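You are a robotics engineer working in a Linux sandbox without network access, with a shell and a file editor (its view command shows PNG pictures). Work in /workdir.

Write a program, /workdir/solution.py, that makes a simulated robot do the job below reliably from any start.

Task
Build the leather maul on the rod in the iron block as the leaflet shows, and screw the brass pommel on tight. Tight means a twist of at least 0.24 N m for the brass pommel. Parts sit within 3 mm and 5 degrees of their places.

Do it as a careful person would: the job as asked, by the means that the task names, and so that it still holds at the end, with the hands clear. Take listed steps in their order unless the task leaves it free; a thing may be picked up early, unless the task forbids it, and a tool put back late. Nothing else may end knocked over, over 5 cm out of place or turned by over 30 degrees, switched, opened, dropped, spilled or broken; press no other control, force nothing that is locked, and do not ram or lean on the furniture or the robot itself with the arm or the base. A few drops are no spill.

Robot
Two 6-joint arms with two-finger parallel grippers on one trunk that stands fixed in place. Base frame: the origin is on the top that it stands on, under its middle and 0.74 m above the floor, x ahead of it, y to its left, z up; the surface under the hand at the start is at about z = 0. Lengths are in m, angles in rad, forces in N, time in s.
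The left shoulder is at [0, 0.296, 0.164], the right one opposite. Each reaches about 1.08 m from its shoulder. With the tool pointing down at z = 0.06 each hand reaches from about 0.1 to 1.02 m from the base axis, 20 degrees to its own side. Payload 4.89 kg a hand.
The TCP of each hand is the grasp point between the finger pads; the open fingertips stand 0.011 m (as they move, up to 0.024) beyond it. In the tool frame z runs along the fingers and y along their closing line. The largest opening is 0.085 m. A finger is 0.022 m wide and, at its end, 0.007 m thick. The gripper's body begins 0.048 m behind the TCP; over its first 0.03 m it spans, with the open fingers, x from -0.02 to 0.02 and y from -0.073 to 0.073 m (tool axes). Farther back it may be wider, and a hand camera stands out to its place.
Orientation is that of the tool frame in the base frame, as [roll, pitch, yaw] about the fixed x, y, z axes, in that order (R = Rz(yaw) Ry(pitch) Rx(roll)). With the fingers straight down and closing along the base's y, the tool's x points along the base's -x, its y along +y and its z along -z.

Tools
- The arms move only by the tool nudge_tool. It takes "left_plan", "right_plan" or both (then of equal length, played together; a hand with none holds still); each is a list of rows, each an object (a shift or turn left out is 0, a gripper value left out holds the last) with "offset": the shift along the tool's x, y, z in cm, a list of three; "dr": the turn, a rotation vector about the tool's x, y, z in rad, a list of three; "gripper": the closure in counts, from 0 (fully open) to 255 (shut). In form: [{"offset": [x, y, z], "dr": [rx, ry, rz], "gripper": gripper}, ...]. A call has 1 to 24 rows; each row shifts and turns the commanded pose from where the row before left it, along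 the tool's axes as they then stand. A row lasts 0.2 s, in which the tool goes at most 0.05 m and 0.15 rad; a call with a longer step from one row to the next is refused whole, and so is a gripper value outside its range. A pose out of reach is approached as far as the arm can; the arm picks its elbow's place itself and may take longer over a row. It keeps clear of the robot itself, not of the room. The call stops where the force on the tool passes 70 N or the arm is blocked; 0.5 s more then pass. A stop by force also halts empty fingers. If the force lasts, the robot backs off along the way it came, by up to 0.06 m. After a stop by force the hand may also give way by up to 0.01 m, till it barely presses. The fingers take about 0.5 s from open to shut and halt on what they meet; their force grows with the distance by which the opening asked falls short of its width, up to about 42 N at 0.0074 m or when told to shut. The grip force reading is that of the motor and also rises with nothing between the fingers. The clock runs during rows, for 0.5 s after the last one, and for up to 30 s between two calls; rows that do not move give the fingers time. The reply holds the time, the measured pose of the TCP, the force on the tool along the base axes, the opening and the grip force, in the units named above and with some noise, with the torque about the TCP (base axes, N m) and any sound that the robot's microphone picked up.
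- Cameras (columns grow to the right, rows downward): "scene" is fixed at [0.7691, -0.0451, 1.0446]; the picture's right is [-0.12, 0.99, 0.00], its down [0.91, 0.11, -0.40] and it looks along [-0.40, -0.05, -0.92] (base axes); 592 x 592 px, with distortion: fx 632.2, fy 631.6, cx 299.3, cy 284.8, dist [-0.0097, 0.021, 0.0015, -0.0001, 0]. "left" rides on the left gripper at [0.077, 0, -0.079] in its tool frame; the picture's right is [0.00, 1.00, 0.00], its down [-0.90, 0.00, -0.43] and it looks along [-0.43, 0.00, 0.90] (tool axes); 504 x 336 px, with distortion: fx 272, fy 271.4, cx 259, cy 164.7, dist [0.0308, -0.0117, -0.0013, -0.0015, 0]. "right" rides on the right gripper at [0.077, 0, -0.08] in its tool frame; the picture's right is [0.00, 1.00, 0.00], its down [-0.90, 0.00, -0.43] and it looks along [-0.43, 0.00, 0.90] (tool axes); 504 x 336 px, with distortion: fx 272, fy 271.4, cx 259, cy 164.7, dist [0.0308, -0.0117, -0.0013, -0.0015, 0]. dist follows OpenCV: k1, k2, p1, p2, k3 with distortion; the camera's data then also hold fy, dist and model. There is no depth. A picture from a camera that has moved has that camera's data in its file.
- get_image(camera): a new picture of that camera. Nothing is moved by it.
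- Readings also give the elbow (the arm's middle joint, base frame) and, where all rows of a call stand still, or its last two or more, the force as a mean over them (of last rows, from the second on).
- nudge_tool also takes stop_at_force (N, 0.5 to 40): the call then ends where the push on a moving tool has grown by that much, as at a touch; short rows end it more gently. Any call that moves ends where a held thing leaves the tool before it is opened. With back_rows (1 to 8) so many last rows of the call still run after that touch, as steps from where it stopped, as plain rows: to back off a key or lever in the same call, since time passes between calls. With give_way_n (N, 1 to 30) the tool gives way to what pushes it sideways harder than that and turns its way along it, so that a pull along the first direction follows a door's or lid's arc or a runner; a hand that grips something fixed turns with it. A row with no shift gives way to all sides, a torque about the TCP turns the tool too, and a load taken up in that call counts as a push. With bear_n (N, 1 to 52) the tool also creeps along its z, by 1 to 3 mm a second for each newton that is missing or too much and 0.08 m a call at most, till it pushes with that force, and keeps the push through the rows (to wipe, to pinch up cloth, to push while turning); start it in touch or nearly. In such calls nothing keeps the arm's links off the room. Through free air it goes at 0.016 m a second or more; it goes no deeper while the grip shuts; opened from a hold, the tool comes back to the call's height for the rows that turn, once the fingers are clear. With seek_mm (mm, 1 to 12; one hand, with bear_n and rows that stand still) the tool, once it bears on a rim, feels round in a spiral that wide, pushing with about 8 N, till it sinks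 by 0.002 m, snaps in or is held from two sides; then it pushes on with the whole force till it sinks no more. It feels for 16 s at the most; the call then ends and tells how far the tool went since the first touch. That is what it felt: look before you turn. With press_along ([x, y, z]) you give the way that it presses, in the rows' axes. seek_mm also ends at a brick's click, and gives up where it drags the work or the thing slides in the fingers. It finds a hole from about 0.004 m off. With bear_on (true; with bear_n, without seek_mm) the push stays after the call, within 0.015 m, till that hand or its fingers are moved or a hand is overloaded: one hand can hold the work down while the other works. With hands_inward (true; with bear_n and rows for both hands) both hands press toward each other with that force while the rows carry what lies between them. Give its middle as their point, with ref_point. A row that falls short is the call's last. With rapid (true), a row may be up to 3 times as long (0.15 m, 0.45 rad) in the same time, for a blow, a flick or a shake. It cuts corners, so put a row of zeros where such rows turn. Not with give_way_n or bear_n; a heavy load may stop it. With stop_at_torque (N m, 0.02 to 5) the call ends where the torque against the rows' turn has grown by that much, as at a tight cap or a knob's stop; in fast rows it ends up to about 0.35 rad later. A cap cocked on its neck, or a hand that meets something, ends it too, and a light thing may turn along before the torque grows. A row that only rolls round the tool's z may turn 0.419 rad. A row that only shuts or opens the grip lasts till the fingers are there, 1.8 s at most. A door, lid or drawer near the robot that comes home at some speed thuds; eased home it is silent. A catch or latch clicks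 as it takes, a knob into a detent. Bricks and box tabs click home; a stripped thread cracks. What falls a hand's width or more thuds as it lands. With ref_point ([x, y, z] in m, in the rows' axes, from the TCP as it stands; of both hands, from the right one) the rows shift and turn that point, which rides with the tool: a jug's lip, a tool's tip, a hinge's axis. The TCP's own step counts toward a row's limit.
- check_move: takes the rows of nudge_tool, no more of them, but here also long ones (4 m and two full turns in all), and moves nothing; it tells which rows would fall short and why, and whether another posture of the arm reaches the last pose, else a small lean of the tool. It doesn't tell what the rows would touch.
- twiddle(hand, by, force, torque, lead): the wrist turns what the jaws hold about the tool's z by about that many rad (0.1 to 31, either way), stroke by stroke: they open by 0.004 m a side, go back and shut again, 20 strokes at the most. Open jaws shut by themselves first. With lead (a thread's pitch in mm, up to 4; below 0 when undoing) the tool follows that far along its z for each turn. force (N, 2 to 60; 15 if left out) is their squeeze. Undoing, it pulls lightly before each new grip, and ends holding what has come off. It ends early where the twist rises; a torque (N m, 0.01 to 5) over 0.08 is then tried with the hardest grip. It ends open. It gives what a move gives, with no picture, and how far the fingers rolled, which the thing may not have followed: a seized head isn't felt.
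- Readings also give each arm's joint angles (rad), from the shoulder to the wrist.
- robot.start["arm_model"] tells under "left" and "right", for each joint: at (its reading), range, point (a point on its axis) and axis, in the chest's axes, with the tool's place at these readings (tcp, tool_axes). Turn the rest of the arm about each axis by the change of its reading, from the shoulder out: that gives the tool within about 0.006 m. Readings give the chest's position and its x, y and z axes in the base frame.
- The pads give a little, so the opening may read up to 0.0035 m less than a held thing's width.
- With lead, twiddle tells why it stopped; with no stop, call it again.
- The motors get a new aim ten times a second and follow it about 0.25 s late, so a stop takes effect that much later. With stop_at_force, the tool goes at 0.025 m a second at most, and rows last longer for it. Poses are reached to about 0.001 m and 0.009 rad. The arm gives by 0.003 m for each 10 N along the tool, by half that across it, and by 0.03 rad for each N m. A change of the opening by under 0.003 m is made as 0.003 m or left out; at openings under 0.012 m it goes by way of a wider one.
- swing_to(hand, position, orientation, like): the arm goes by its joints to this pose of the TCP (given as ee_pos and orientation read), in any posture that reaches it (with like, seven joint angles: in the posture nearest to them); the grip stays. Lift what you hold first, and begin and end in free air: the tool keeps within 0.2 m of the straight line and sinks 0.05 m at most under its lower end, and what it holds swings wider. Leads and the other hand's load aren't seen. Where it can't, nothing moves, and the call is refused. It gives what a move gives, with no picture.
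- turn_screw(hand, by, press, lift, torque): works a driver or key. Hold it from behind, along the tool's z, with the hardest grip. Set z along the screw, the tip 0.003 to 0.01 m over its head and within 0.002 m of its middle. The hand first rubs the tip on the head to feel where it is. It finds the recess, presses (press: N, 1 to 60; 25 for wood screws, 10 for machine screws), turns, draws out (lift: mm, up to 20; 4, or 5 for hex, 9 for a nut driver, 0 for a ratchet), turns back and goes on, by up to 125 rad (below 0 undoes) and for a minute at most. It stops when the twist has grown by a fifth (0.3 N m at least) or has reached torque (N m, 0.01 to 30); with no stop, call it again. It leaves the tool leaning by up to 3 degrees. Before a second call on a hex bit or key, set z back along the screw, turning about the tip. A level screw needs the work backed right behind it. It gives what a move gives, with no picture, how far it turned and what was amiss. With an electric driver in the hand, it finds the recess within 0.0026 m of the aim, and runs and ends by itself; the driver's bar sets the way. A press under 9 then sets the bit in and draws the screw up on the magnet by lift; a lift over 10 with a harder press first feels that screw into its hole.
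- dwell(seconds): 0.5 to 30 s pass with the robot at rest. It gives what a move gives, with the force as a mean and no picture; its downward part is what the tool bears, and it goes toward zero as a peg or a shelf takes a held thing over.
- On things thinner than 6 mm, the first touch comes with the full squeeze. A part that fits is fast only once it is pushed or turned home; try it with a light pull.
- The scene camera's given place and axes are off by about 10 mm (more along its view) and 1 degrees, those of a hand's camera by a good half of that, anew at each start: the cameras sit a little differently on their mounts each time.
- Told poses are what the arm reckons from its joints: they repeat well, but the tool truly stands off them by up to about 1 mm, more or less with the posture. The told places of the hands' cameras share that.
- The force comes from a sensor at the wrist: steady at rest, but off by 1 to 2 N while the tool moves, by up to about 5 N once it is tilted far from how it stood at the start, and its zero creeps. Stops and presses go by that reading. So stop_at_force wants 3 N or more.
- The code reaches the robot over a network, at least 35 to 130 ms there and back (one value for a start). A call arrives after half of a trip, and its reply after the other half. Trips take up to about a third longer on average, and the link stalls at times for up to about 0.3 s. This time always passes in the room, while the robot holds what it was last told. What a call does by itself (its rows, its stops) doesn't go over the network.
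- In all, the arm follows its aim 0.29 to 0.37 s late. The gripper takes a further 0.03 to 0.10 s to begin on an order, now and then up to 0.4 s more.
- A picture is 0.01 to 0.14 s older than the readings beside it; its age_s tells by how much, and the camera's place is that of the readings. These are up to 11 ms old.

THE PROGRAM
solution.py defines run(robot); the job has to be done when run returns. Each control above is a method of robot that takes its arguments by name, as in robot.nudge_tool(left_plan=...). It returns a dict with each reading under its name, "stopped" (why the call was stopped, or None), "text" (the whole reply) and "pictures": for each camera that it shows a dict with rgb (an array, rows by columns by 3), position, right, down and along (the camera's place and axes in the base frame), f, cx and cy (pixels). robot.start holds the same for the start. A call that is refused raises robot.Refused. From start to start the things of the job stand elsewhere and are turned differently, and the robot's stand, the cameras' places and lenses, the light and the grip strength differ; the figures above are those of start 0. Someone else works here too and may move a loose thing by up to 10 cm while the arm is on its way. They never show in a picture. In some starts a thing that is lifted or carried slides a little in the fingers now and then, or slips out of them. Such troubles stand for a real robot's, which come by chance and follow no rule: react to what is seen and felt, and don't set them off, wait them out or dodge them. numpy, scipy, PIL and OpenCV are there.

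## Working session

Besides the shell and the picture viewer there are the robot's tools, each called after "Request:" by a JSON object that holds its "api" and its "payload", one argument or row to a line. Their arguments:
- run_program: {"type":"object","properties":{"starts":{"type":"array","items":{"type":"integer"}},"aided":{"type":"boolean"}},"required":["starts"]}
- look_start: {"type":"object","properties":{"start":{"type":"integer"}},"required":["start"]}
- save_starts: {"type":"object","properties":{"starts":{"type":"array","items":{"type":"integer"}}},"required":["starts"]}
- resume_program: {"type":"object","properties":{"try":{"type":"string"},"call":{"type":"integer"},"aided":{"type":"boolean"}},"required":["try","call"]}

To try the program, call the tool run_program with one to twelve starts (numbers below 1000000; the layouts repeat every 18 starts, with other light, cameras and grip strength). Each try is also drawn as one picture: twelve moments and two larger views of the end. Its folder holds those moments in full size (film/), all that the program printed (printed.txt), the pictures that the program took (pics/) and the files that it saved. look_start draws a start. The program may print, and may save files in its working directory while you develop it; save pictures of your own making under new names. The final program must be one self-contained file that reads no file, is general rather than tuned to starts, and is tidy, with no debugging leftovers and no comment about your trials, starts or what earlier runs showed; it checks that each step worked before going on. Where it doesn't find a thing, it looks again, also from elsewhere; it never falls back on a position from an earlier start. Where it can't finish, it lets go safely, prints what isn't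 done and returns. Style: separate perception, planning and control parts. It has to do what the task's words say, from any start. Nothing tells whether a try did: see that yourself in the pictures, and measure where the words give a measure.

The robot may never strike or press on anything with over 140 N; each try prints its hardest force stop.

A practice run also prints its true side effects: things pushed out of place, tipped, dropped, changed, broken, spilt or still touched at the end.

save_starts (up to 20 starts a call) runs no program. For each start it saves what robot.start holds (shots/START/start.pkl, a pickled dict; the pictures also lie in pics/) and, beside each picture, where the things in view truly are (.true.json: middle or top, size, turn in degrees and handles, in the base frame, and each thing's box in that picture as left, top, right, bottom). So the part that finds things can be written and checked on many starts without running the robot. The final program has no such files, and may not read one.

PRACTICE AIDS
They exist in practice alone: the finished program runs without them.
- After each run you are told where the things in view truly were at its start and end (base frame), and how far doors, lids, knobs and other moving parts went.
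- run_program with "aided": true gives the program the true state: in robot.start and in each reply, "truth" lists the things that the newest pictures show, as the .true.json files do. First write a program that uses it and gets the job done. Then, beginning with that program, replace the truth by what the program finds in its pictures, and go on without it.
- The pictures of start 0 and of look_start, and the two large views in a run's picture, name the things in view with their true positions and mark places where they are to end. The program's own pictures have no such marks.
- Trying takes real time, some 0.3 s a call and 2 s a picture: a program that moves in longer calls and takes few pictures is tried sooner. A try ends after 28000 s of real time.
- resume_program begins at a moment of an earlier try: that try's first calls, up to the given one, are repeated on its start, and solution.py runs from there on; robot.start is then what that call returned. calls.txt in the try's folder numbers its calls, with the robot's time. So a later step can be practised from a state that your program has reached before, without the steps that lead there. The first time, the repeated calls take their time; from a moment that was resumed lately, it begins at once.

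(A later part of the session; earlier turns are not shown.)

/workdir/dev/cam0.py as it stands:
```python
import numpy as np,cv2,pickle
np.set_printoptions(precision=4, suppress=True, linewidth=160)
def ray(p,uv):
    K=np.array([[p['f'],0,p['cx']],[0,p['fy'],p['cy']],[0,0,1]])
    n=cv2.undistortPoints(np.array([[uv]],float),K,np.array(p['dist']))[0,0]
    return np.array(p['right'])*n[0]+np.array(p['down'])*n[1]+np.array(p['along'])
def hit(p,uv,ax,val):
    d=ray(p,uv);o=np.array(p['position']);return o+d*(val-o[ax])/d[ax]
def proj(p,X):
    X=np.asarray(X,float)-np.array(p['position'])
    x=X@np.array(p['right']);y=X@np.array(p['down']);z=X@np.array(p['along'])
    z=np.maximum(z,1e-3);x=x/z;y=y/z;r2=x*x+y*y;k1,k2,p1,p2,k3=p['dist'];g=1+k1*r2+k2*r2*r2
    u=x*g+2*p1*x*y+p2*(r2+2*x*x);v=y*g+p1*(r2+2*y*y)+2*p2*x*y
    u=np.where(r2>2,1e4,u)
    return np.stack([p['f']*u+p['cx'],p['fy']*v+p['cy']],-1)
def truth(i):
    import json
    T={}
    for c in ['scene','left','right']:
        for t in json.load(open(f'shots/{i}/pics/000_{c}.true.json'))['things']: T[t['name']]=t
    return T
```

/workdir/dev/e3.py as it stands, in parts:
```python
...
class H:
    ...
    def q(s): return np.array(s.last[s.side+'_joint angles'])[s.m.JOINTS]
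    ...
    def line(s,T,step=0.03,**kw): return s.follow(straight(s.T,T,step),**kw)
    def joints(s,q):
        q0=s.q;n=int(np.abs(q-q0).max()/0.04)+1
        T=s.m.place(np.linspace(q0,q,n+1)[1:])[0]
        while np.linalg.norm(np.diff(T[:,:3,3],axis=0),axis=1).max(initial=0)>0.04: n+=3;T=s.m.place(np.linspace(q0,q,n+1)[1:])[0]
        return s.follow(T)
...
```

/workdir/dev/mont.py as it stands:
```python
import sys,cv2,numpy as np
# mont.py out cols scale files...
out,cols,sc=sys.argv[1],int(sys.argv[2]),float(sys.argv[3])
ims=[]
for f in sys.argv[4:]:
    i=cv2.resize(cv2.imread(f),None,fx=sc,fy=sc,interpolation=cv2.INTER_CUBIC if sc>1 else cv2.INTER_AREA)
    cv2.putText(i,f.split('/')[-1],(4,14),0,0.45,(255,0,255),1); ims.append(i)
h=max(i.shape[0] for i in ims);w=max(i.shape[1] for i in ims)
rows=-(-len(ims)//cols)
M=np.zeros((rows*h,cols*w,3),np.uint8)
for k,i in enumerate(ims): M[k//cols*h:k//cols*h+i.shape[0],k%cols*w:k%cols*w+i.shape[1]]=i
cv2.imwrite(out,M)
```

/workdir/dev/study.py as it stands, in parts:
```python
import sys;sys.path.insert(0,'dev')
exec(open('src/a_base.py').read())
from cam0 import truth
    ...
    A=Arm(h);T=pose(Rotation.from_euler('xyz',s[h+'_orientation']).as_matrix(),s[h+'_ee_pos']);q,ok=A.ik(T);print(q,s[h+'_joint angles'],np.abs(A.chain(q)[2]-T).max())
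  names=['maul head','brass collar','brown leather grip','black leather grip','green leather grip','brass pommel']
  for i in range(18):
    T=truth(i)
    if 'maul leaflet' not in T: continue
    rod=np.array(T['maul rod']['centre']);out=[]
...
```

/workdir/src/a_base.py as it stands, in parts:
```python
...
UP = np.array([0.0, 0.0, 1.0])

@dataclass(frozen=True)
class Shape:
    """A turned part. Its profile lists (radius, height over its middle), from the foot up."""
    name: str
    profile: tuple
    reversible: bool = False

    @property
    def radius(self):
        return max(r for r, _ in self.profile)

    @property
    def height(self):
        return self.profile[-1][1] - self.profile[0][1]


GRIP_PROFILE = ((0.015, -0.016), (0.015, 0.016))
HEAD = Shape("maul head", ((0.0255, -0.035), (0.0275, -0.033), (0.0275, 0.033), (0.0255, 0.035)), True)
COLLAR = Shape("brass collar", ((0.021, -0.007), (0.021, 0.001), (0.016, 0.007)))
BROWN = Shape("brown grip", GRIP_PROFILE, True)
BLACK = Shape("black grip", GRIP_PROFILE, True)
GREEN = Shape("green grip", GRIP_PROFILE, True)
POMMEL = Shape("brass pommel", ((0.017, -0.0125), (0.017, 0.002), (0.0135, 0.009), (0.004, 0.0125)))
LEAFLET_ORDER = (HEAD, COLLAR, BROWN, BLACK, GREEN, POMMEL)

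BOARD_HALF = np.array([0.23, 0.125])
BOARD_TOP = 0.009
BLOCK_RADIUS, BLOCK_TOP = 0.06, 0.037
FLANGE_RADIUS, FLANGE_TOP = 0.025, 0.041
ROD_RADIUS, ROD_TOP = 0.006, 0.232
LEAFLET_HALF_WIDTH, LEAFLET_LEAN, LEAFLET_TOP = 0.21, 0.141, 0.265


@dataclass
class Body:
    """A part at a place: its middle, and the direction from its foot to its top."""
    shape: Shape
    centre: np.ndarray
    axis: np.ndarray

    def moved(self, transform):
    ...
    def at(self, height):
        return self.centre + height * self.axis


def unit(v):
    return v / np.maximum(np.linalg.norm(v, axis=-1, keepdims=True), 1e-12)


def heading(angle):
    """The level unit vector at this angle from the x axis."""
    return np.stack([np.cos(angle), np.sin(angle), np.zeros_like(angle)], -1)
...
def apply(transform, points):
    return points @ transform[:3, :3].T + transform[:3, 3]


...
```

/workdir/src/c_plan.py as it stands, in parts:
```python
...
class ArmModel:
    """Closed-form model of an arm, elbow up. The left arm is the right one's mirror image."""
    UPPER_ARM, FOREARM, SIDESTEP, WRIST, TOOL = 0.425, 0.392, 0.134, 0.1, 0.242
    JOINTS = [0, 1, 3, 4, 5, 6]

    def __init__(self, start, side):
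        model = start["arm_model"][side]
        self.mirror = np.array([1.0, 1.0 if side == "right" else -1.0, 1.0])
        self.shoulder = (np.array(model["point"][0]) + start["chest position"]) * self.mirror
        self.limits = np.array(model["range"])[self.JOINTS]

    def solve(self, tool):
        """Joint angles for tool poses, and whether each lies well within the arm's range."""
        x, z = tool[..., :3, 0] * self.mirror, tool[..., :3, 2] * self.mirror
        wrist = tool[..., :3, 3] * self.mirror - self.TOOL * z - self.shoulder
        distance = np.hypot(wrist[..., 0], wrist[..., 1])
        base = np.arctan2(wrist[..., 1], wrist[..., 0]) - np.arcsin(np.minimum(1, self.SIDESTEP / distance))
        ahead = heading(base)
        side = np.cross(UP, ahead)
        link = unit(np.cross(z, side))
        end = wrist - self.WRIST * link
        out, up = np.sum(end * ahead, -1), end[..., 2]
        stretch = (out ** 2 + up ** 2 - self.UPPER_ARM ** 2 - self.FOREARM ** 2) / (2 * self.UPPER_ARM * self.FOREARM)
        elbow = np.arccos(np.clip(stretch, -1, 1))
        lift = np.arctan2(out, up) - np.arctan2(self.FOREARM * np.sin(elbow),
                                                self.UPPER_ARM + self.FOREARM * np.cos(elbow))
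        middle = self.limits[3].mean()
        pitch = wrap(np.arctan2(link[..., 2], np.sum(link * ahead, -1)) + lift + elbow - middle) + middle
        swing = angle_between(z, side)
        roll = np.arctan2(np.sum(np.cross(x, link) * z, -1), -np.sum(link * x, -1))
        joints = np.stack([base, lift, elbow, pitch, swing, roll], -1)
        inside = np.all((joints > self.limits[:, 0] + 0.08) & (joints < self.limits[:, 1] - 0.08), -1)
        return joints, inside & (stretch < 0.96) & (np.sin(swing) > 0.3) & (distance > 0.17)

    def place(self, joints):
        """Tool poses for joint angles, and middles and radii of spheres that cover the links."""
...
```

View /workdir/tmp/a.png

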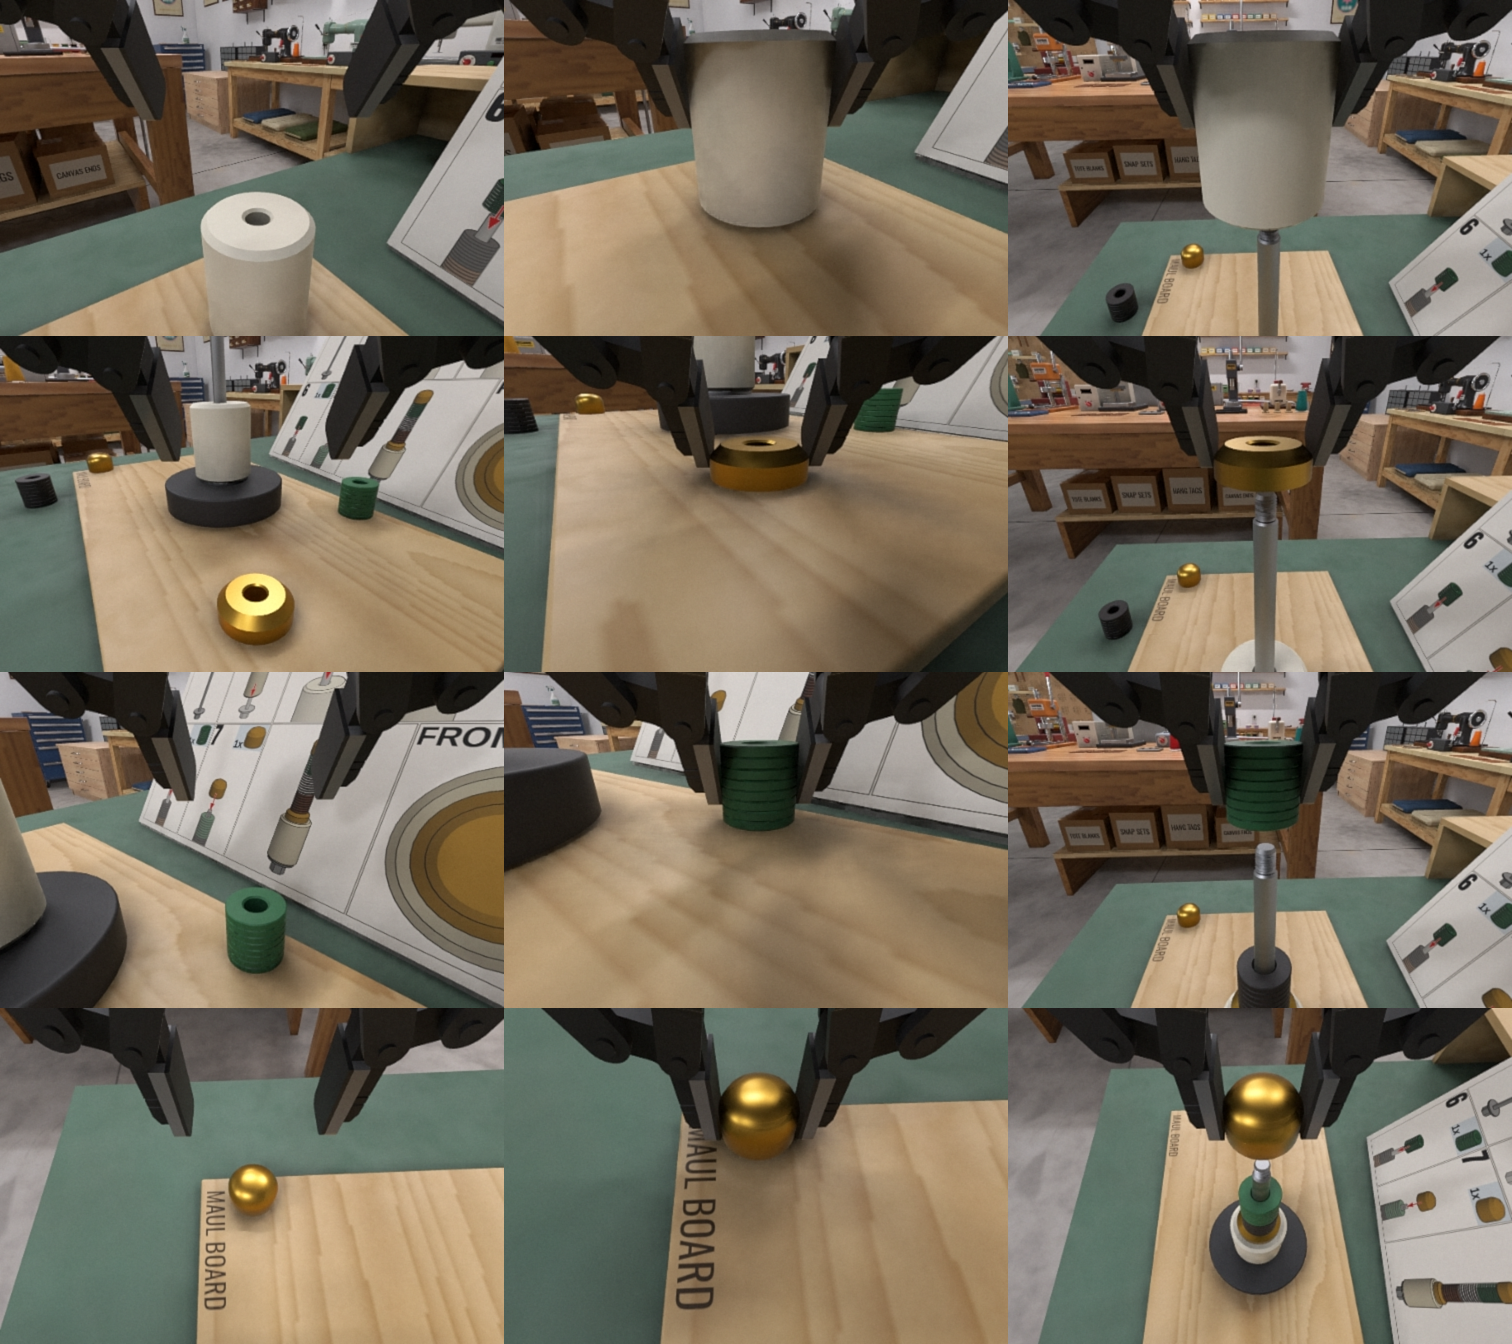

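```bash
cd /workdir && cat > tmp/lay.py <<'E'
import sys;sys.path.insert(0,'dev')
from cam0 import *
import matplotlib
E
python -c "import matplotlib" ; cat > tmp/lay.py <<'E'
import sys;sys.path.insert(0,'dev')
from cam0 import *
names=['maul head','brass collar','brown leather grip','black leather grip','green leather grip','brass pommel']
col=[(200,200,200),(0,200,255),(30,70,140),(0,0,0),(0,160,0),(255,0,255)]
A=np.full((800,1600,3),255,np.uint8)
for i in range(18):
    T=truth(i);b=T['iron block'];c=np.array(b['centre'][:2]);a=np.radians(b['yaw']);R=np.array([[np.cos(a),np.sin(a)],[-np.sin(a),np.cos(a)]])
    l=T.get('maul leaflet')
    print(i,c,b['yaw'],'board',R@(np.array(T['maul board']['centre'][:2])-c),'leaf',(R@(np.array(l['centre'][:2])-c),l['yaw']-b['yaw']) if l else None)
    for n,k in zip(names,col):
        if n not in T: print('missing',n);continue
        p=np.array(T[n]['centre'][:2]);q=R@(p-c)
        cv2.circle(A,(int(400-p[1]*700-100),int(750-p[0]*700)),6,k,-1);cv2.putText(A,str(i),(int(400-p[1]*700-94),int(750-p[0]*700)),0,.35,(0,0,0))
        cv2.circle(A,(int(1200+q[0]*800),int(300-q[1]*800)),6,k,-1);cv2.putText(A,str(i),(int(1206+q[0]*800),int(300-q[1]*800)),0,.35,(0,0,0))
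    if l:
        a=np.radians(l['yaw']);u=np.array([np.cos(a),np.sin(a)]);v=np.array([-u[1],u[0]]);o=np.array(l['centre'][:2])-0.0945*v
        f=lambda p:(int(300-p[1]*700),int(750-p[0]*700));cv2.line(A,f(o-.21*u),f(o+.21*u),(255,0,0));cv2.circle(A,f(c),3,(0,0,255),-1)
        g=lambda p:(int(1200+(R@(p-c))[0]*800),int(300-(R@(p-c))[1]*800));cv2.line(A,g(o-.21*u),g(o+.21*u),(255,0,0))
f=lambda p:(int(300-p[1]*700),int(750-p[0]*700))
for r in(.92,1.05):cv2.circle(A,f((.06,.42)),int(r*700),(150,150,150))
cv2.circle(A,f((.06,-.42)),40,(0,0,0));cv2.circle(A,f((.06,.42)),40,(0,0,0))
cv2.rectangle(A,(1200-184,300-92),(1200+184,300+108),(0,100,200));cv2.circle(A,(1200,300),48,(0,0,0))
cv2.imwrite('tmp/a.png',A)
E
python tmp/lay.py; python dev/study.py | tail -18
```

```text
0 [ 0.511 -0.186] 138.0 board [ 0.0002 -0.0106] leaf (array([0.1513, 0.2519]), -3.0)
[ 0.5421 -0.0691  1.4672  1.398   1.5711  0.5427] [0.543, -0.07, 0.0, 1.468, 1.398, 1.571, 0.543] 2.220446049250313e-16
[ 0.2484 -0.5675  2.3583  2.2889  1.57    0.2502] [0.248, -0.567, 0.0, 2.36, 2.29, 1.571, 0.25] 2.220446049250313e-16
 0 head  42   9  12  14 | coll  30  30  29  25 | brow  33  33  33  33 | blac  35   - -19 -22 | gree  38  38  38  36 | pomm  35  35 -12 -17
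 1 head  50   -  25  23 | coll  36  34  34  36 | brow  28  28  28  28 | blac  38  21   6  -4 | gree  38  38  38  29 | pomm  26   - -28 -34
 2 head -15   - -12 -15 | coll  27  27  27  27 | brow  38  38  38  38 | blac  38  25 -30 -30 | gree  28  28  -2 -12 | pomm  35   - -33 -34
 3 head  46   -  18  13 | coll  25  24  25  24 | brow  38  38  38  38 | blac  38  19  -7 -13 | gree  38  38  38  38 | pomm  24   -   1 -29
 4 head  61   - -13 -17 | coll  36  36  32  30 | brow  28  28  28  28 | blac  28   - -37 -36 | gree  38  38  -3 -12 | pomm  26   - -35 -40
 5 head  40   -   4   6 | coll  34  34  34  30 | brow  29  29  29  29 | blac  29   - -28 -31 | gree  30  19   6 -13 | pomm  30  30 -14 -19
 6 head  31  31  20  29 | coll  35  32  32  31 | brow  29  29  29  29 | blac  38  38  -3 -12 | gree  38  33   0   4 | pomm  26   - -18 -21
 7 head  65  47   6  -4 | coll  34  32  28  24 | brow  38  38  38  38 | blac  28  23  -8 -22 | gree  28  28  28  26 | pomm  31  31 -21 -34
 8 head  63  13  20  14 | coll  30  30  30  29 | brow  29  29  29  29 | blac  38  38  -5 -11 | gree  38  38  38  38 | pomm  26  26  -6 -11
 9 head  27   -  28  23 | coll  36  36  36  36 | brow  29  29  29  29 | blac  29   - -25 -38 | gree  13  13  10  13 | pomm  35   -  -3  -7
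10 head  47  46  17  16 | coll  36  36  36  36 | brow  29  29  29  29 | blac  29  29  -4 -19 | gree  33  33  33  29 | pomm  35  35 -11 -15
11 head  43   -   1  -9 | coll  36  27  28  25 | brow  33  33  33  33 | blac  38   - -28 -32 | gree  28  28  15   4 | pomm  30  30 -23 -31
13 head  44   -  -5 -11 | coll  36  36  36  36 | brow  29  29  29  29 | blac  29   - -39 -39 | gree  38  38  38  33 | pomm  35  17 -13 -26
15 head  43  39   8   4 | coll  24  21  24  21 | brow  38  38  38  38 | blac  18   - -11 -28 | gree  38  38  17   6 | pomm  35  35  -5 -13
16 head  51  57  20   5 | coll  36  36  36  36 | brow  38  38  38  29 | blac  28  28 -22 -38 | gree  38  34  -3 -21 | pomm  35  35 -29 -33
17 head  50  39  13   2 | coll  24  24  23  15 | brow  33  33  33  33 | blac  26   - -34 -38 | gree  38  38  38  37 | pomm  35  35 -29 -37Traceback (most recent call last):
  File "<string>", line 1, in <module>
    import matplotlib
ModuleNotFoundError: No module named 'matplotlib'
Traceback (most recent call last):
  File "/workdir/tmp/lay.py", line 9, in <module>
    print(i,c,b['yaw'],'board',R@(np.array(T['maul board']['centre'][:2])-c),'leaf',(R@(np.array(l['centre'][:2])-c),l['yaw']-b['yaw']) if l else None)
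                                           ~^^^^^^^^^^^^^^
KeyError: 'maul board'
```

View /workdir/tmp/a.png

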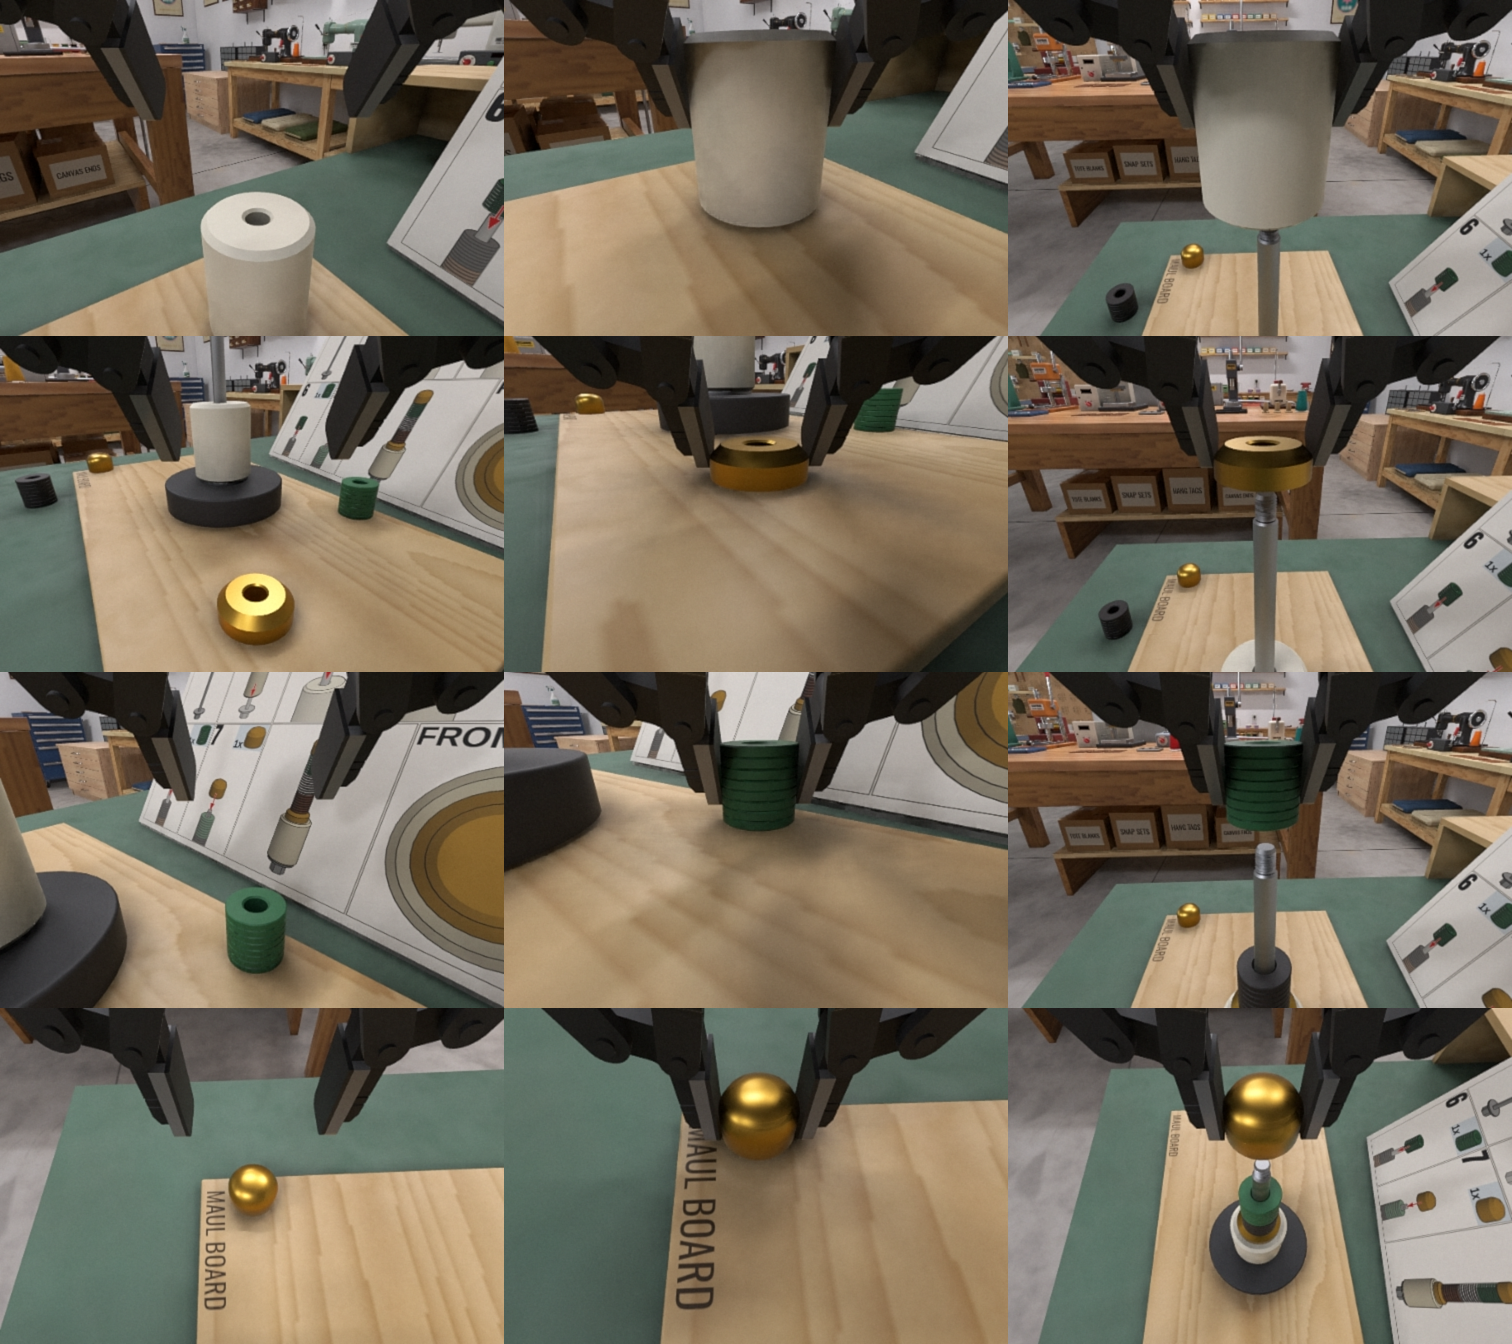

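```bash
cd /workdir && sed -i "s/'board',R@(np.array(T\['maul board'\]\['centre'\]\[:2\])-c),//" tmp/lay.py && python tmp/lay.py
```

```text
0 [ 0.511 -0.186] 138.0 leaf (array([0.1513, 0.2519]), -3.0)
1 [ 0.506 -0.211] 128.0 leaf (array([0.1108, 0.2637]), -8.0)
2 [ 0.512 -0.186] 137.0 leaf (array([0.085 , 0.2666]), 1.0)
3 [ 0.474 -0.179] 128.0 leaf (array([0.0699, 0.2601]), 0.0)Traceback (most recent call last):
  File "/workdir/tmp/lay.py", line 7, in <module>
    T=truth(i);b=T['iron block'];c=np.array(b['centre'][:2]);a=np.radians(b['yaw']);R=np.array([[np.cos(a),np.sin(a)],[-np.sin(a),np.cos(a)]])
                 ~^^^^^^^^^^^^^^
KeyError: 'iron block'
```

```bash
cd /workdir && sed -i "s/b=T\['iron block'\]/b=T.get('iron block') or T['maul rod']/" tmp/lay.py && python tmp/lay.py
```

```text
0 [ 0.511 -0.186] 138.0 leaf (array([0.1513, 0.2519]), -3.0)
1 [ 0.506 -0.211] 128.0 leaf (array([0.1108, 0.2637]), -8.0)
2 [ 0.512 -0.186] 137.0 leaf (array([0.085 , 0.2666]), 1.0)
3 [ 0.474 -0.179] 128.0 leaf (array([0.0699, 0.2601]), 0.0)
4 [ 0.488 -0.203] 136.0 leaf (array([0.1692, 0.2524]), -11.0)
5 [ 0.489 -0.21 ] 136.0 leaf (array([0.1617, 0.2284]), -1.0)
6 [ 0.435 -0.136] 138.0 leaf (array([0.1033, 0.2424]), -4.0)
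7 [ 0.406 -0.137] 131.0 leaf (array([0.0809, 0.2623]), -3.0)
8 [ 0.439 -0.143] 139.0 leaf (array([0.09  , 0.2425]), -9.0)
9 [ 0.496 -0.171] 134.0 leaf (array([0.0917, 0.2576]), -8.0)
10 [ 0.411 -0.137] 131.0 leaf (array([0.051 , 0.2538]), -6.0)
11 [ 0.473 -0.159] 135.0 leaf (array([0.128 , 0.2793]), -5.0)
12 [ 0.444 -0.126] 137.0 leaf None
13 [ 0.515 -0.186] 139.0 leaf (array([0.0375, 0.2724]), -4.0)
14 [ 0.464 -0.165] 134.0 leaf None
15 [ 0.421 -0.156] 131.0 leaf (array([0.0825, 0.2397]), 3.0)
16 [ 0.448 -0.122] 130.0 leaf (array([0.0681, 0.3083]), -3.0)
17 [ 0.466 -0.173] 133.0 leaf (array([0.1492, 0.267 ]), 1.0)
```

View /workdir/tmp/a.png

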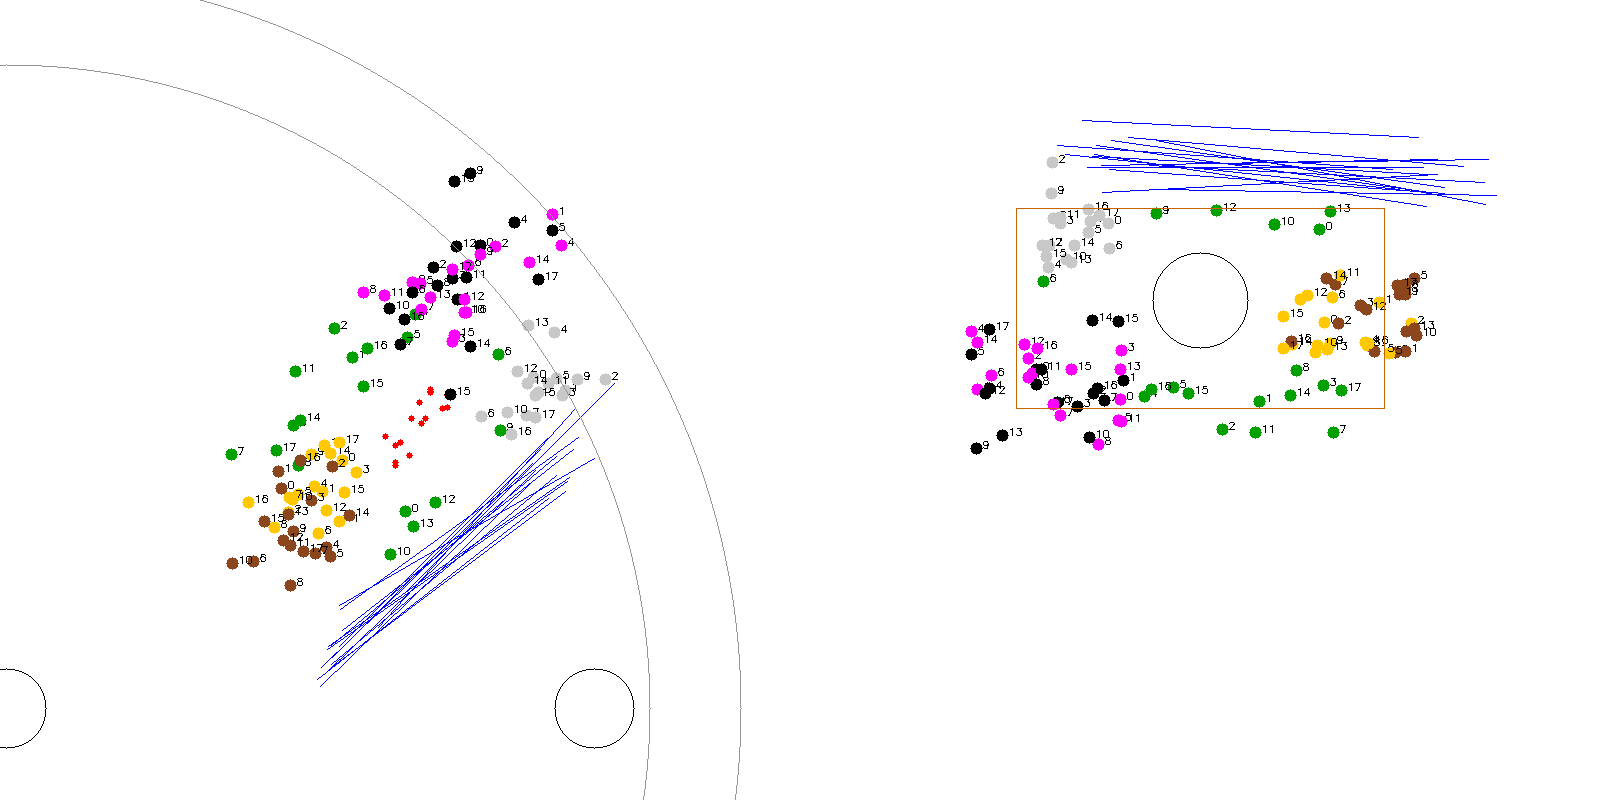

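```bash
cd /workdir && python - <<'E'
import sys;sys.path.insert(0,'dev')
from cam0 import *
for i in range(18):
    for n,t in truth(i).items():
        if t.get('tilt',0)>2 or (n.endswith('grip') and i in(1,2)): print(i,{k:v for k,v in t.items() if k not in('box',)})
s=pickle.load(open('shots/12/start.pkl','rb'));print([k for k in s]);
for i in range(18):
    s=pickle.load(open(f'shots/{i}/start.pkl','rb'));print(i,np.array(s['left_ee_pos']),np.round(s['left_joint angles'],2),np.array(s['right_ee_pos']),np.round(s['right_joint angles'],2),s['chest position'])
E
python dev/mont.py tmp/a.png 6 0.45 shots/{0,1,2,3,4,5,6,7,8,9,10,11,12,13,14,15,16,17}/pics/000_scene.png
```

```text
0 {'name': 'brown leather grip', 'centre': [0.373, 0.026, 0.02], 'size': [0.032, 0.03, 0.032], 'yaw': -14.0, 'tilt': 21, 'foot_top_z': [-0.002, 0.043]}
1 {'name': 'brown leather grip', 'centre': [0.398, 0.031, 0.015], 'size': [0.032, 0.03, 0.032], 'yaw': 30.0, 'tilt': 90, 'foot_top_z': [-0.005, 0.035]}
1 {'name': 'black leather grip', 'centre': [0.644, -0.225, 0.025], 'size': [0.032, 0.03, 0.032], 'yaw': -66.0, 'tilt': 0, 'foot_top_z': [0.009, 0.041]}
1 {'name': 'green leather grip', 'centre': [0.56, -0.075, 0.025], 'size': [0.032, 0.03, 0.032], 'yaw': 80.0, 'tilt': 0, 'foot_top_z': [0.009, 0.041]}
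2 {'name': 'maul head', 'centre': [0.53, -0.437, 0.027], 'size': [0.056, 0.055, 0.07], 'yaw': -46.0, 'tilt': 90, 'foot_top_z': [-0.006, 0.061]}
2 {'name': 'brown leather grip', 'centre': [0.405, -0.046, 0.025], 'size': [0.032, 0.03, 0.032], 'yaw': -41.0, 'tilt': 0, 'foot_top_z': [0.009, 0.041]}
2 {'name': 'black leather grip', 'centre': [0.689, -0.191, 0.025], 'size': [0.032, 0.03, 0.032], 'yaw': -45.0, 'tilt': 0, 'foot_top_z': [0.009, 0.041]}
2 {'name': 'green leather grip', 'centre': [0.602, -0.049, 0.015], 'size': [0.032, 0.03, 0.032], 'yaw': -38.0, 'tilt': 90, 'foot_top_z': [-0.006, 0.037]}
4 {'name': 'brown leather grip', 'centre': [0.29, -0.038, 0.015], 'size': [0.032, 0.03, 0.032], 'yaw': 41.0, 'tilt': 90, 'foot_top_z': [-0.006, 0.037]}
4 {'name': 'black leather grip', 'centre': [0.754, -0.306, 0.015], 'size': [0.032, 0.03, 0.032], 'yaw': 35.0, 'tilt': 90, 'foot_top_z': [-0.006, 0.037]}
5 {'name': 'brass collar', 'centre': [0.365, 0.002, 0.014], 'size': [0.042, 0.042, 0.014], 'yaw': -61.0, 'tilt': 22, 'foot_top_z': [-0.002, 0.03]}
5 {'name': 'brass pommel', 'centre': [0.667, -0.172, 0.017], 'size': [0.034, 0.034, 0.025], 'yaw': -58.0, 'tilt': 18, 'foot_top_z': [-0.002, 0.035]}
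7 {'name': 'green leather grip', 'centre': [0.422, 0.098, 0.015], 'size': [0.032, 0.03, 0.032], 'yaw': -45.0, 'tilt': 90, 'foot_top_z': [-0.006, 0.037]}
7 {'name': 'brass pommel', 'centre': [0.63, -0.174, 0.018], 'size': [0.034, 0.034, 0.025], 'yaw': -153.0, 'tilt': 23, 'foot_top_z': [-0.002, 0.037]}
9 {'name': 'maul head', 'centre': [0.53, -0.397, 0.04], 'size': [0.056, 0.055, 0.07], 'yaw': 167.0, 'tilt': 15, 'foot_top_z': [-0.003, 0.084]}
11 {'name': 'brown leather grip', 'centre': [0.292, 0.013, 0.02], 'size': [0.032, 0.03, 0.032], 'yaw': 73.0, 'tilt': 18, 'foot_top_z': [-0.002, 0.042]}
11 {'name': 'green leather grip', 'centre': [0.541, 0.007, 0.015], 'size': [0.032, 0.03, 0.032], 'yaw': -37.0, 'tilt': 90, 'foot_top_z': [-0.006, 0.037]}
11 {'name': 'brass pommel', 'centre': [0.65, -0.121, 0.017], 'size': [0.034, 0.034, 0.025], 'yaw': 102.0, 'tilt': 18, 'foot_top_z': [-0.002, 0.036]}
17 {'name': 'brown leather grip', 'centre': [0.284, -0.005, 0.02], 'size': [0.032, 0.03, 0.032], 'yaw': 21.0, 'tilt': 18, 'foot_top_z': [-0.001, 0.042]}
['stopped', 'text', 't', 'left_ee_pos', 'left_orientation', 'left_wrist_force', 'left_torque', 'left_opening', 'left_grasp_force', 'left_joint angles', 'left_elbow', 'right_ee_pos', 'right_orientation', 'right_wrist_force', 'right_torque', 'right_opening', 'right_grasp_force', 'right_joint angles', 'right_elbow', 'chest position', 'chest axes', 'pictures', 'arm_model']
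0 [0.56   0.0317 0.3758] [0.45 0.31 0.   1.14 1.44 1.57 0.45] [ 0.2755 -0.2743  0.5126] [ 0.05 -0.5   0.    1.48  0.99  1.57  0.06] [0.0, -0.0001, 0.164]
1 [0.5544 0.0856 0.3562] [0.37 0.22 0.   1.31 1.52 1.57 0.37] [ 0.4416 -0.3458  0.4265] [-0.16 -0.27  0.    1.6   1.32  1.57 -0.16] [0.0, -0.0, 0.1639]
2 [0.5597 0.0416 0.3282] [0.43 0.29 0.   1.29 1.57 1.57 0.43] [ 0.3031 -0.2432  0.3852] [ 0.17 -0.52  0.    1.85  1.33  1.57  0.17] [0.0, 0.0001, 0.164]
3 [0.561  0.0056 0.3729] [0.48 0.35 0.   1.08 1.44 1.57 0.48] [ 0.2943 -0.2534  0.3756] [ 0.13 -0.56  0.    1.89  1.33  1.57  0.13] [0.0, -0.0001, 0.1641]
4 [0.4746 0.0074 0.429 ] [0.55 0.21 0.   1.13 1.34 1.57 0.55] [ 0.2509 -0.2968  0.3963] [-0.06 -0.71  0.    1.88  1.17  1.57 -0.06] [0.0, 0.0002, 0.1641]
5 [ 0.4749 -0.0212  0.4299] [0.59 0.26 0.   1.05 1.32 1.57 0.6 ] [ 0.2893 -0.259   0.3539] [ 0.11 -0.59  0.    1.96  1.37  1.57  0.11] [0.0001, 0.0, 0.1639]
6 [0.5588 0.0492 0.3513] [0.42 0.28 0.   1.24 1.52 1.57 0.42] [ 0.2695 -0.2786  0.3649] [ 0.03 -0.67  0.    1.96  1.29  1.57  0.03] [0.0001, -0.0, 0.1642]
7 [0.3822 0.0696 0.4133] [ 0.54 -0.07  0.    1.47  1.4   1.57  0.54] [ 0.3736 -0.202   0.272 ] [ 0.25 -0.57  0.    2.36  2.29  1.57  0.25] [0.0, -0.0001, 0.1641]
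8 [0.5609 0.0098 0.3256] [0.48 0.34 0.   1.22 1.56 1.57 0.48] [ 0.3821 -0.282   0.3931] [ 0.01 -0.39  0.    1.76  1.37  1.57  0.01] [0.0001, 0.0001, 0.164]
9 [0.5604 0.0238 0.3672] [0.46 0.32 0.   1.14 1.46 1.57 0.46] [ 0.3911 -0.4024  0.3739] [-0.36 -0.44  0.    1.84  1.4   1.57 -0.36] [-0.0001, 0.0, 0.1639]
10 [0.56   0.0222 0.3543] [0.46 0.32 0.   1.18 1.49 1.57 0.46] [ 0.2717 -0.2777  0.3812] [ 0.04 -0.65  0.    1.91  1.26  1.57  0.04] [0.0001, -0.0001, 0.1639]
11 [0.4661 0.0905 0.406 ] [0.42 0.04 0.   1.38 1.42 1.57 0.42] [ 0.3892 -0.2718  0.3662] [ 0.04 -0.37  0.    1.82  1.45  1.57  0.04] [0.0001, 0.0, 0.1641]
12 [ 0.4746 -0.0071  0.389 ] [0.57 0.22 0.   1.22 1.44 1.57 0.57] [ 0.085  -0.6381  0.3722] [ 2.34 -1.37  0.    1.74  0.37  1.57  2.34] [0.0001, -0.0001, 0.164]
13 [0.5583 0.0553 0.3548] [0.41 0.26 0.   1.25 1.51 1.57 0.41] [ 0.3565 -0.3134  0.4199] [-0.09 -0.46  0.    1.73  1.27  1.57 -0.1 ] [-0.0, -0.0, 0.1639]
14 [0.4725 0.0459 0.4255] [0.49 0.14 0.   1.22 1.36 1.57 0.49] [ 0.1029 -0.6337  0.3723] [ 2.43 -1.37  0.    1.74  0.38  1.57  2.43] [0.0001, 0.0001, 0.1643]
15 [0.4644 0.0969 0.3578] [0.41 0.02 0.   1.52 1.54 1.57 0.41] [ 0.2804 -0.2688  0.3773] [ 0.08 -0.62  0.    1.91  1.29  1.57  0.08] [-0.0, 0.0002, 0.1641]
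16 [0.5564 0.0718 0.3677] [0.39 0.24 0.   1.25 1.49 1.57 0.39] [ 0.3734 -0.2014  0.434 ] [ 0.25 -0.29  0.    1.59  1.3   1.57  0.25] [-0.0001, 0.0, 0.1641]
17 [0.4733 0.0366 0.4212] [0.51 0.15 0.   1.22 1.37 1.57 0.51] [ 0.3024 -0.2435  0.3823] [ 0.16 -0.52  0.    1.86  1.33  1.57  0.16] [0.0, 0.0001, 0.1641]
```

View /workdir/tmp/a.png

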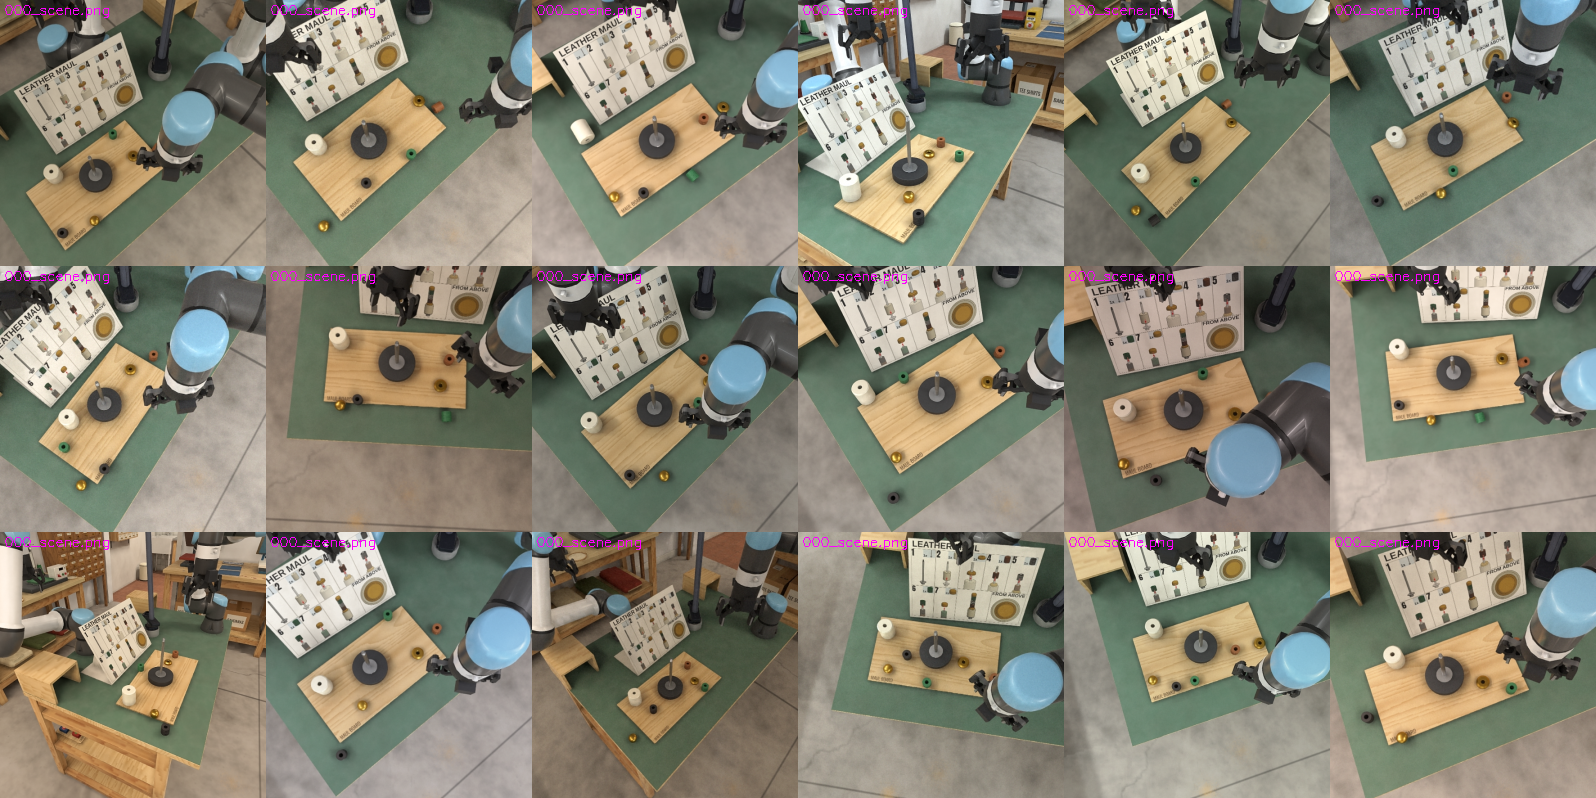

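```bash
cd /workdir && python - <<'E'
s=open('src/a_base.py').read()
s=s.replace("FLANGE_RADIUS, FLANGE_TOP = 0.025, 0.041\n","FLANGE_RADIUS, FLANGE_TOP = 0.025, 0.04\n")
s=s.replace('''def unit(v):
''','''@dataclass
class Room:
    """What is known of the table. The board's and the leaflet's x axes run along their long edges."""
    rod: np.ndarray = None
    board: np.ndarray = None
    leaflet: np.ndarray = None
    loose: dict = field(default_factory=dict)
    threaded: list = field(default_factory=list)

    def on_rod(self, shape, foot):
        return Body(shape, self.rod + (foot + shape.height / 2) * UP, UP)

    def seat(self, shape):
        """The part in its final place."""
        below = LEAFLET_ORDER[:LEAFLET_ORDER.index(shape)]
        return self.on_rod(shape, FLANGE_TOP + sum(s.height for s in below))

    def stand(self):
        """The block, the rod and what is on it."""
        fixed = [self.on_rod(BLOCK, BOARD_TOP), self.on_rod(FLANGE, BLOCK_TOP), self.on_rod(ROD, FLANGE_TOP)]
        return fixed + [self.seat(shape) for shape in self.threaded]

    def floor_gap(self, points):
        """Distance of points from the table and the board."""
        local = apply(np.linalg.inv(self.board), points)
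        return np.minimum(points[..., 2], outside(np.abs(local) - [*BOARD_HALF, BOARD_TOP]))

    def leaflet_gap(self, points):
        """Distance of points from the leaflet, taken as a solid wedge."""
        along, back, up = np.moveaxis(apply(np.linalg.inv(self.leaflet), points), -1, 0)
        length = np.hypot(LEAFLET_LEAN, LEAFLET_TOP)
        front = (up * LEAFLET_LEAN - back * LEAFLET_TOP) / length
        slope = (up * LEAFLET_TOP + back * LEAFLET_LEAN) / length
        face = np.maximum(front, back - LEAFLET_LEAN * 1.2)
        return outside(np.stack([np.abs(along) - LEAFLET_HALF_WIDTH, face, slope - length], -1))

    def standing_gap(self, points, without=None):
        """Distance of points from all that stands on the table."""
        bodies = self.stand() + [b for shape, b in self.loose.items() if shape is not without]
        return np.min([self.leaflet_gap(points)] + [b.gap(points) for b in bodies], axis=0)


def outside(excess):
    """Signed distance from a box, given by how much a point exceeds each of its bounds."""
    return np.linalg.norm(np.maximum(excess, 0), axis=-1) + np.minimum(excess.max(-1), 0)


def unit(v):
''')
s=s.replace('''        return self.centre + height * self.axis
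''','''        return self.centre + height * self.axis

    def gap(self, points):
        """Distance of points from the cylinder round the part."""
        offset = points - self.centre
        height = offset @ self.axis
        radius = np.sqrt(np.maximum(np.sum(offset ** 2, -1) - height ** 2, 0))
        return outside(np.stack([radius - self.shape.radius, np.abs(height) - self.shape.height / 2], -1))
''')
s=s.replace('''BOARD_HALF = np.array([0.23, 0.125])
BOARD_TOP = 0.009
BLOCK_RADIUS, BLOCK_TOP = 0.06, 0.037
FLANGE_RADIUS, FLANGE_TOP = 0.025, 0.04
ROD_RADIUS, ROD_TOP = 0.006, 0.232
''','''BLOCK = Shape("iron block", ((0.06, -0.014), (0.06, 0.014)))
FLANGE = Shape("flange", ((0.025, -0.0015), (0.025, 0.0015)))
ROD = Shape("rod", ((0.006, -0.096), (0.006, 0.096)))
BOARD_TOP, BLOCK_TOP, FLANGE_TOP, ROD_TOP = 0.009, 0.037, 0.04, 0.232
BOARD_HALF = (0.23, 0.125)
''')
open('src/a_base.py','w').write(s)

s=open('src/c_plan.py').read()
old=s[s.index("        out, up = np.sum(end * ahead, -1), end[..., 2]\n"):s.index("        middle = self.limits[3].mean()")]
s=s.replace(old,"        lift, elbow, reached = self.fold(np.sum(end * ahead, -1), end[..., 2])\n")
s=s.replace("(stretch < 0.96)","reached")
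s=s.replace('''    def solve(self, tool):''','''    def fold(self, out, up):
        """Shoulder and elbow angles that put the forearm's end there, and whether it is in reach."""
        a, b = self.UPPER_ARM, self.FOREARM
        elbow = np.arccos(np.clip((out ** 2 + up ** 2 - a ** 2 - b ** 2) / (2 * a * b), -1, 1))
        lift = np.arctan2(out, up) - np.arctan2(b * np.sin(elbow), a + b * np.cos(elbow))
        return lift, elbow, np.hypot(out, up) <= self.REACH

    def raised(self, joints, rise):
        """The posture with the hand that much higher, and drawn in if the arm is too short for that."""
        _, lift, elbow = joints[:3]
        out = self.UPPER_ARM * np.sin(lift) + self.FOREARM * np.sin(lift + elbow)
        up = self.UPPER_ARM * np.cos(lift) + self.FOREARM * np.cos(lift + elbow) + rise
        out = min(out, np.sqrt(max(self.REACH ** 2 - up ** 2, 0)))
        change = np.array(self.fold(out, up)[:2]) - [lift, elbow]
        return joints + [0, *change, change.sum(), 0, 0]

    def solve(self, tool):''')
s=s.replace("    JOINTS = [0, 1, 3, 4, 5, 6]\n","    REACH = 0.811\n    JOINTS = [0, 1, 3, 4, 5, 6]\n")
open('src/c_plan.py','w').write(s)
E
grep -n "self.shoulder" src/c_plan.py; python - <<'E'
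import pickle,numpy as np
s=pickle.load(open('/workdir/shots/0/start.pkl','rb'));print(s['arm_model']['left']['point'],s['arm_model']['right']['point'],s['arm_model']['left']['range']);print(s['text'])
E
```

```text
56:        self.shoulder = (np.array(model["point"][0]) + start["chest position"]) * self.mirror
78:        wrist = tool[..., :3, 3] * self.mirror - self.TOOL * z - self.shoulder
103:        bend = self.shoulder + self.UPPER_ARM * leaning(lift)
111:            (self.shoulder + 0.09 * side, self.shoulder + 0.15 * side, 0.06, 3),
112:            (self.shoulder + 0.138 * side, bend + 0.138 * side, 0.048, 16),
[[0.06, 0.42, 0.0], [0.0004, 0.2955, 0.0], [0.0004, 0.2955, 0.0], [0.1738, 0.3577, 0.4048], [0.5245, 0.1896, 0.4539], [0.4697, 0.0751, 0.4539], [0.5599, 0.0319, 0.3539]] [[0.06, -0.42, 0.0], [0.0526, -0.2822, 0.0], [0.0526, -0.2822, 0.0], [-0.1437, -0.424, 0.3731], [0.182, -0.4064, 0.5905], [0.1751, -0.2796, 0.5905], [0.2753, -0.2742, 0.4908]] [[-2.96706, 2.96706], [-1.65806, 1.95477], [0.0, 0.0], [0.03491, 2.86234], [-1.15192, 4.76475], [-2.96706, 2.96706], [-3.05433, 3.05433]]
t: 0.0
left_ee_pos: [0.56, 0.0317, 0.3758]
left_orientation: [3.142, 0.0, 3.14]
left_wrist_force: [0.0, 0.0, 0.0]
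left_torque: [0.0, 0.0, 0.0]
left_opening: 0.0851
left_grasp_force: 0.0
left_joint angles: [0.447, 0.309, 0.0, 1.136, 1.445, 1.571, 0.447]
left_elbow: [0.1741, 0.358, 0.569]
right_ee_pos: [0.2755, -0.2743, 0.5126]
right_orientation: [3.142, 0.004, 3.14]
right_wrist_force: [0.0, 0.0, 0.0]
right_torque: [0.0, 0.0, 0.0]
right_opening: 0.0851
right_grasp_force: 0.1
right_joint angles: [0.054, -0.499, 0.0, 1.482, 0.986, 1.571, 0.056]
right_elbow: [-0.144, -0.4239, 0.537]
chest position: [0.0, -0.0001, 0.164]
chest axes: [[1.0, -0.0003, 0.0], [0.0003, 1.0, 0.0], [0.0, 0.0, 1.0]]
```

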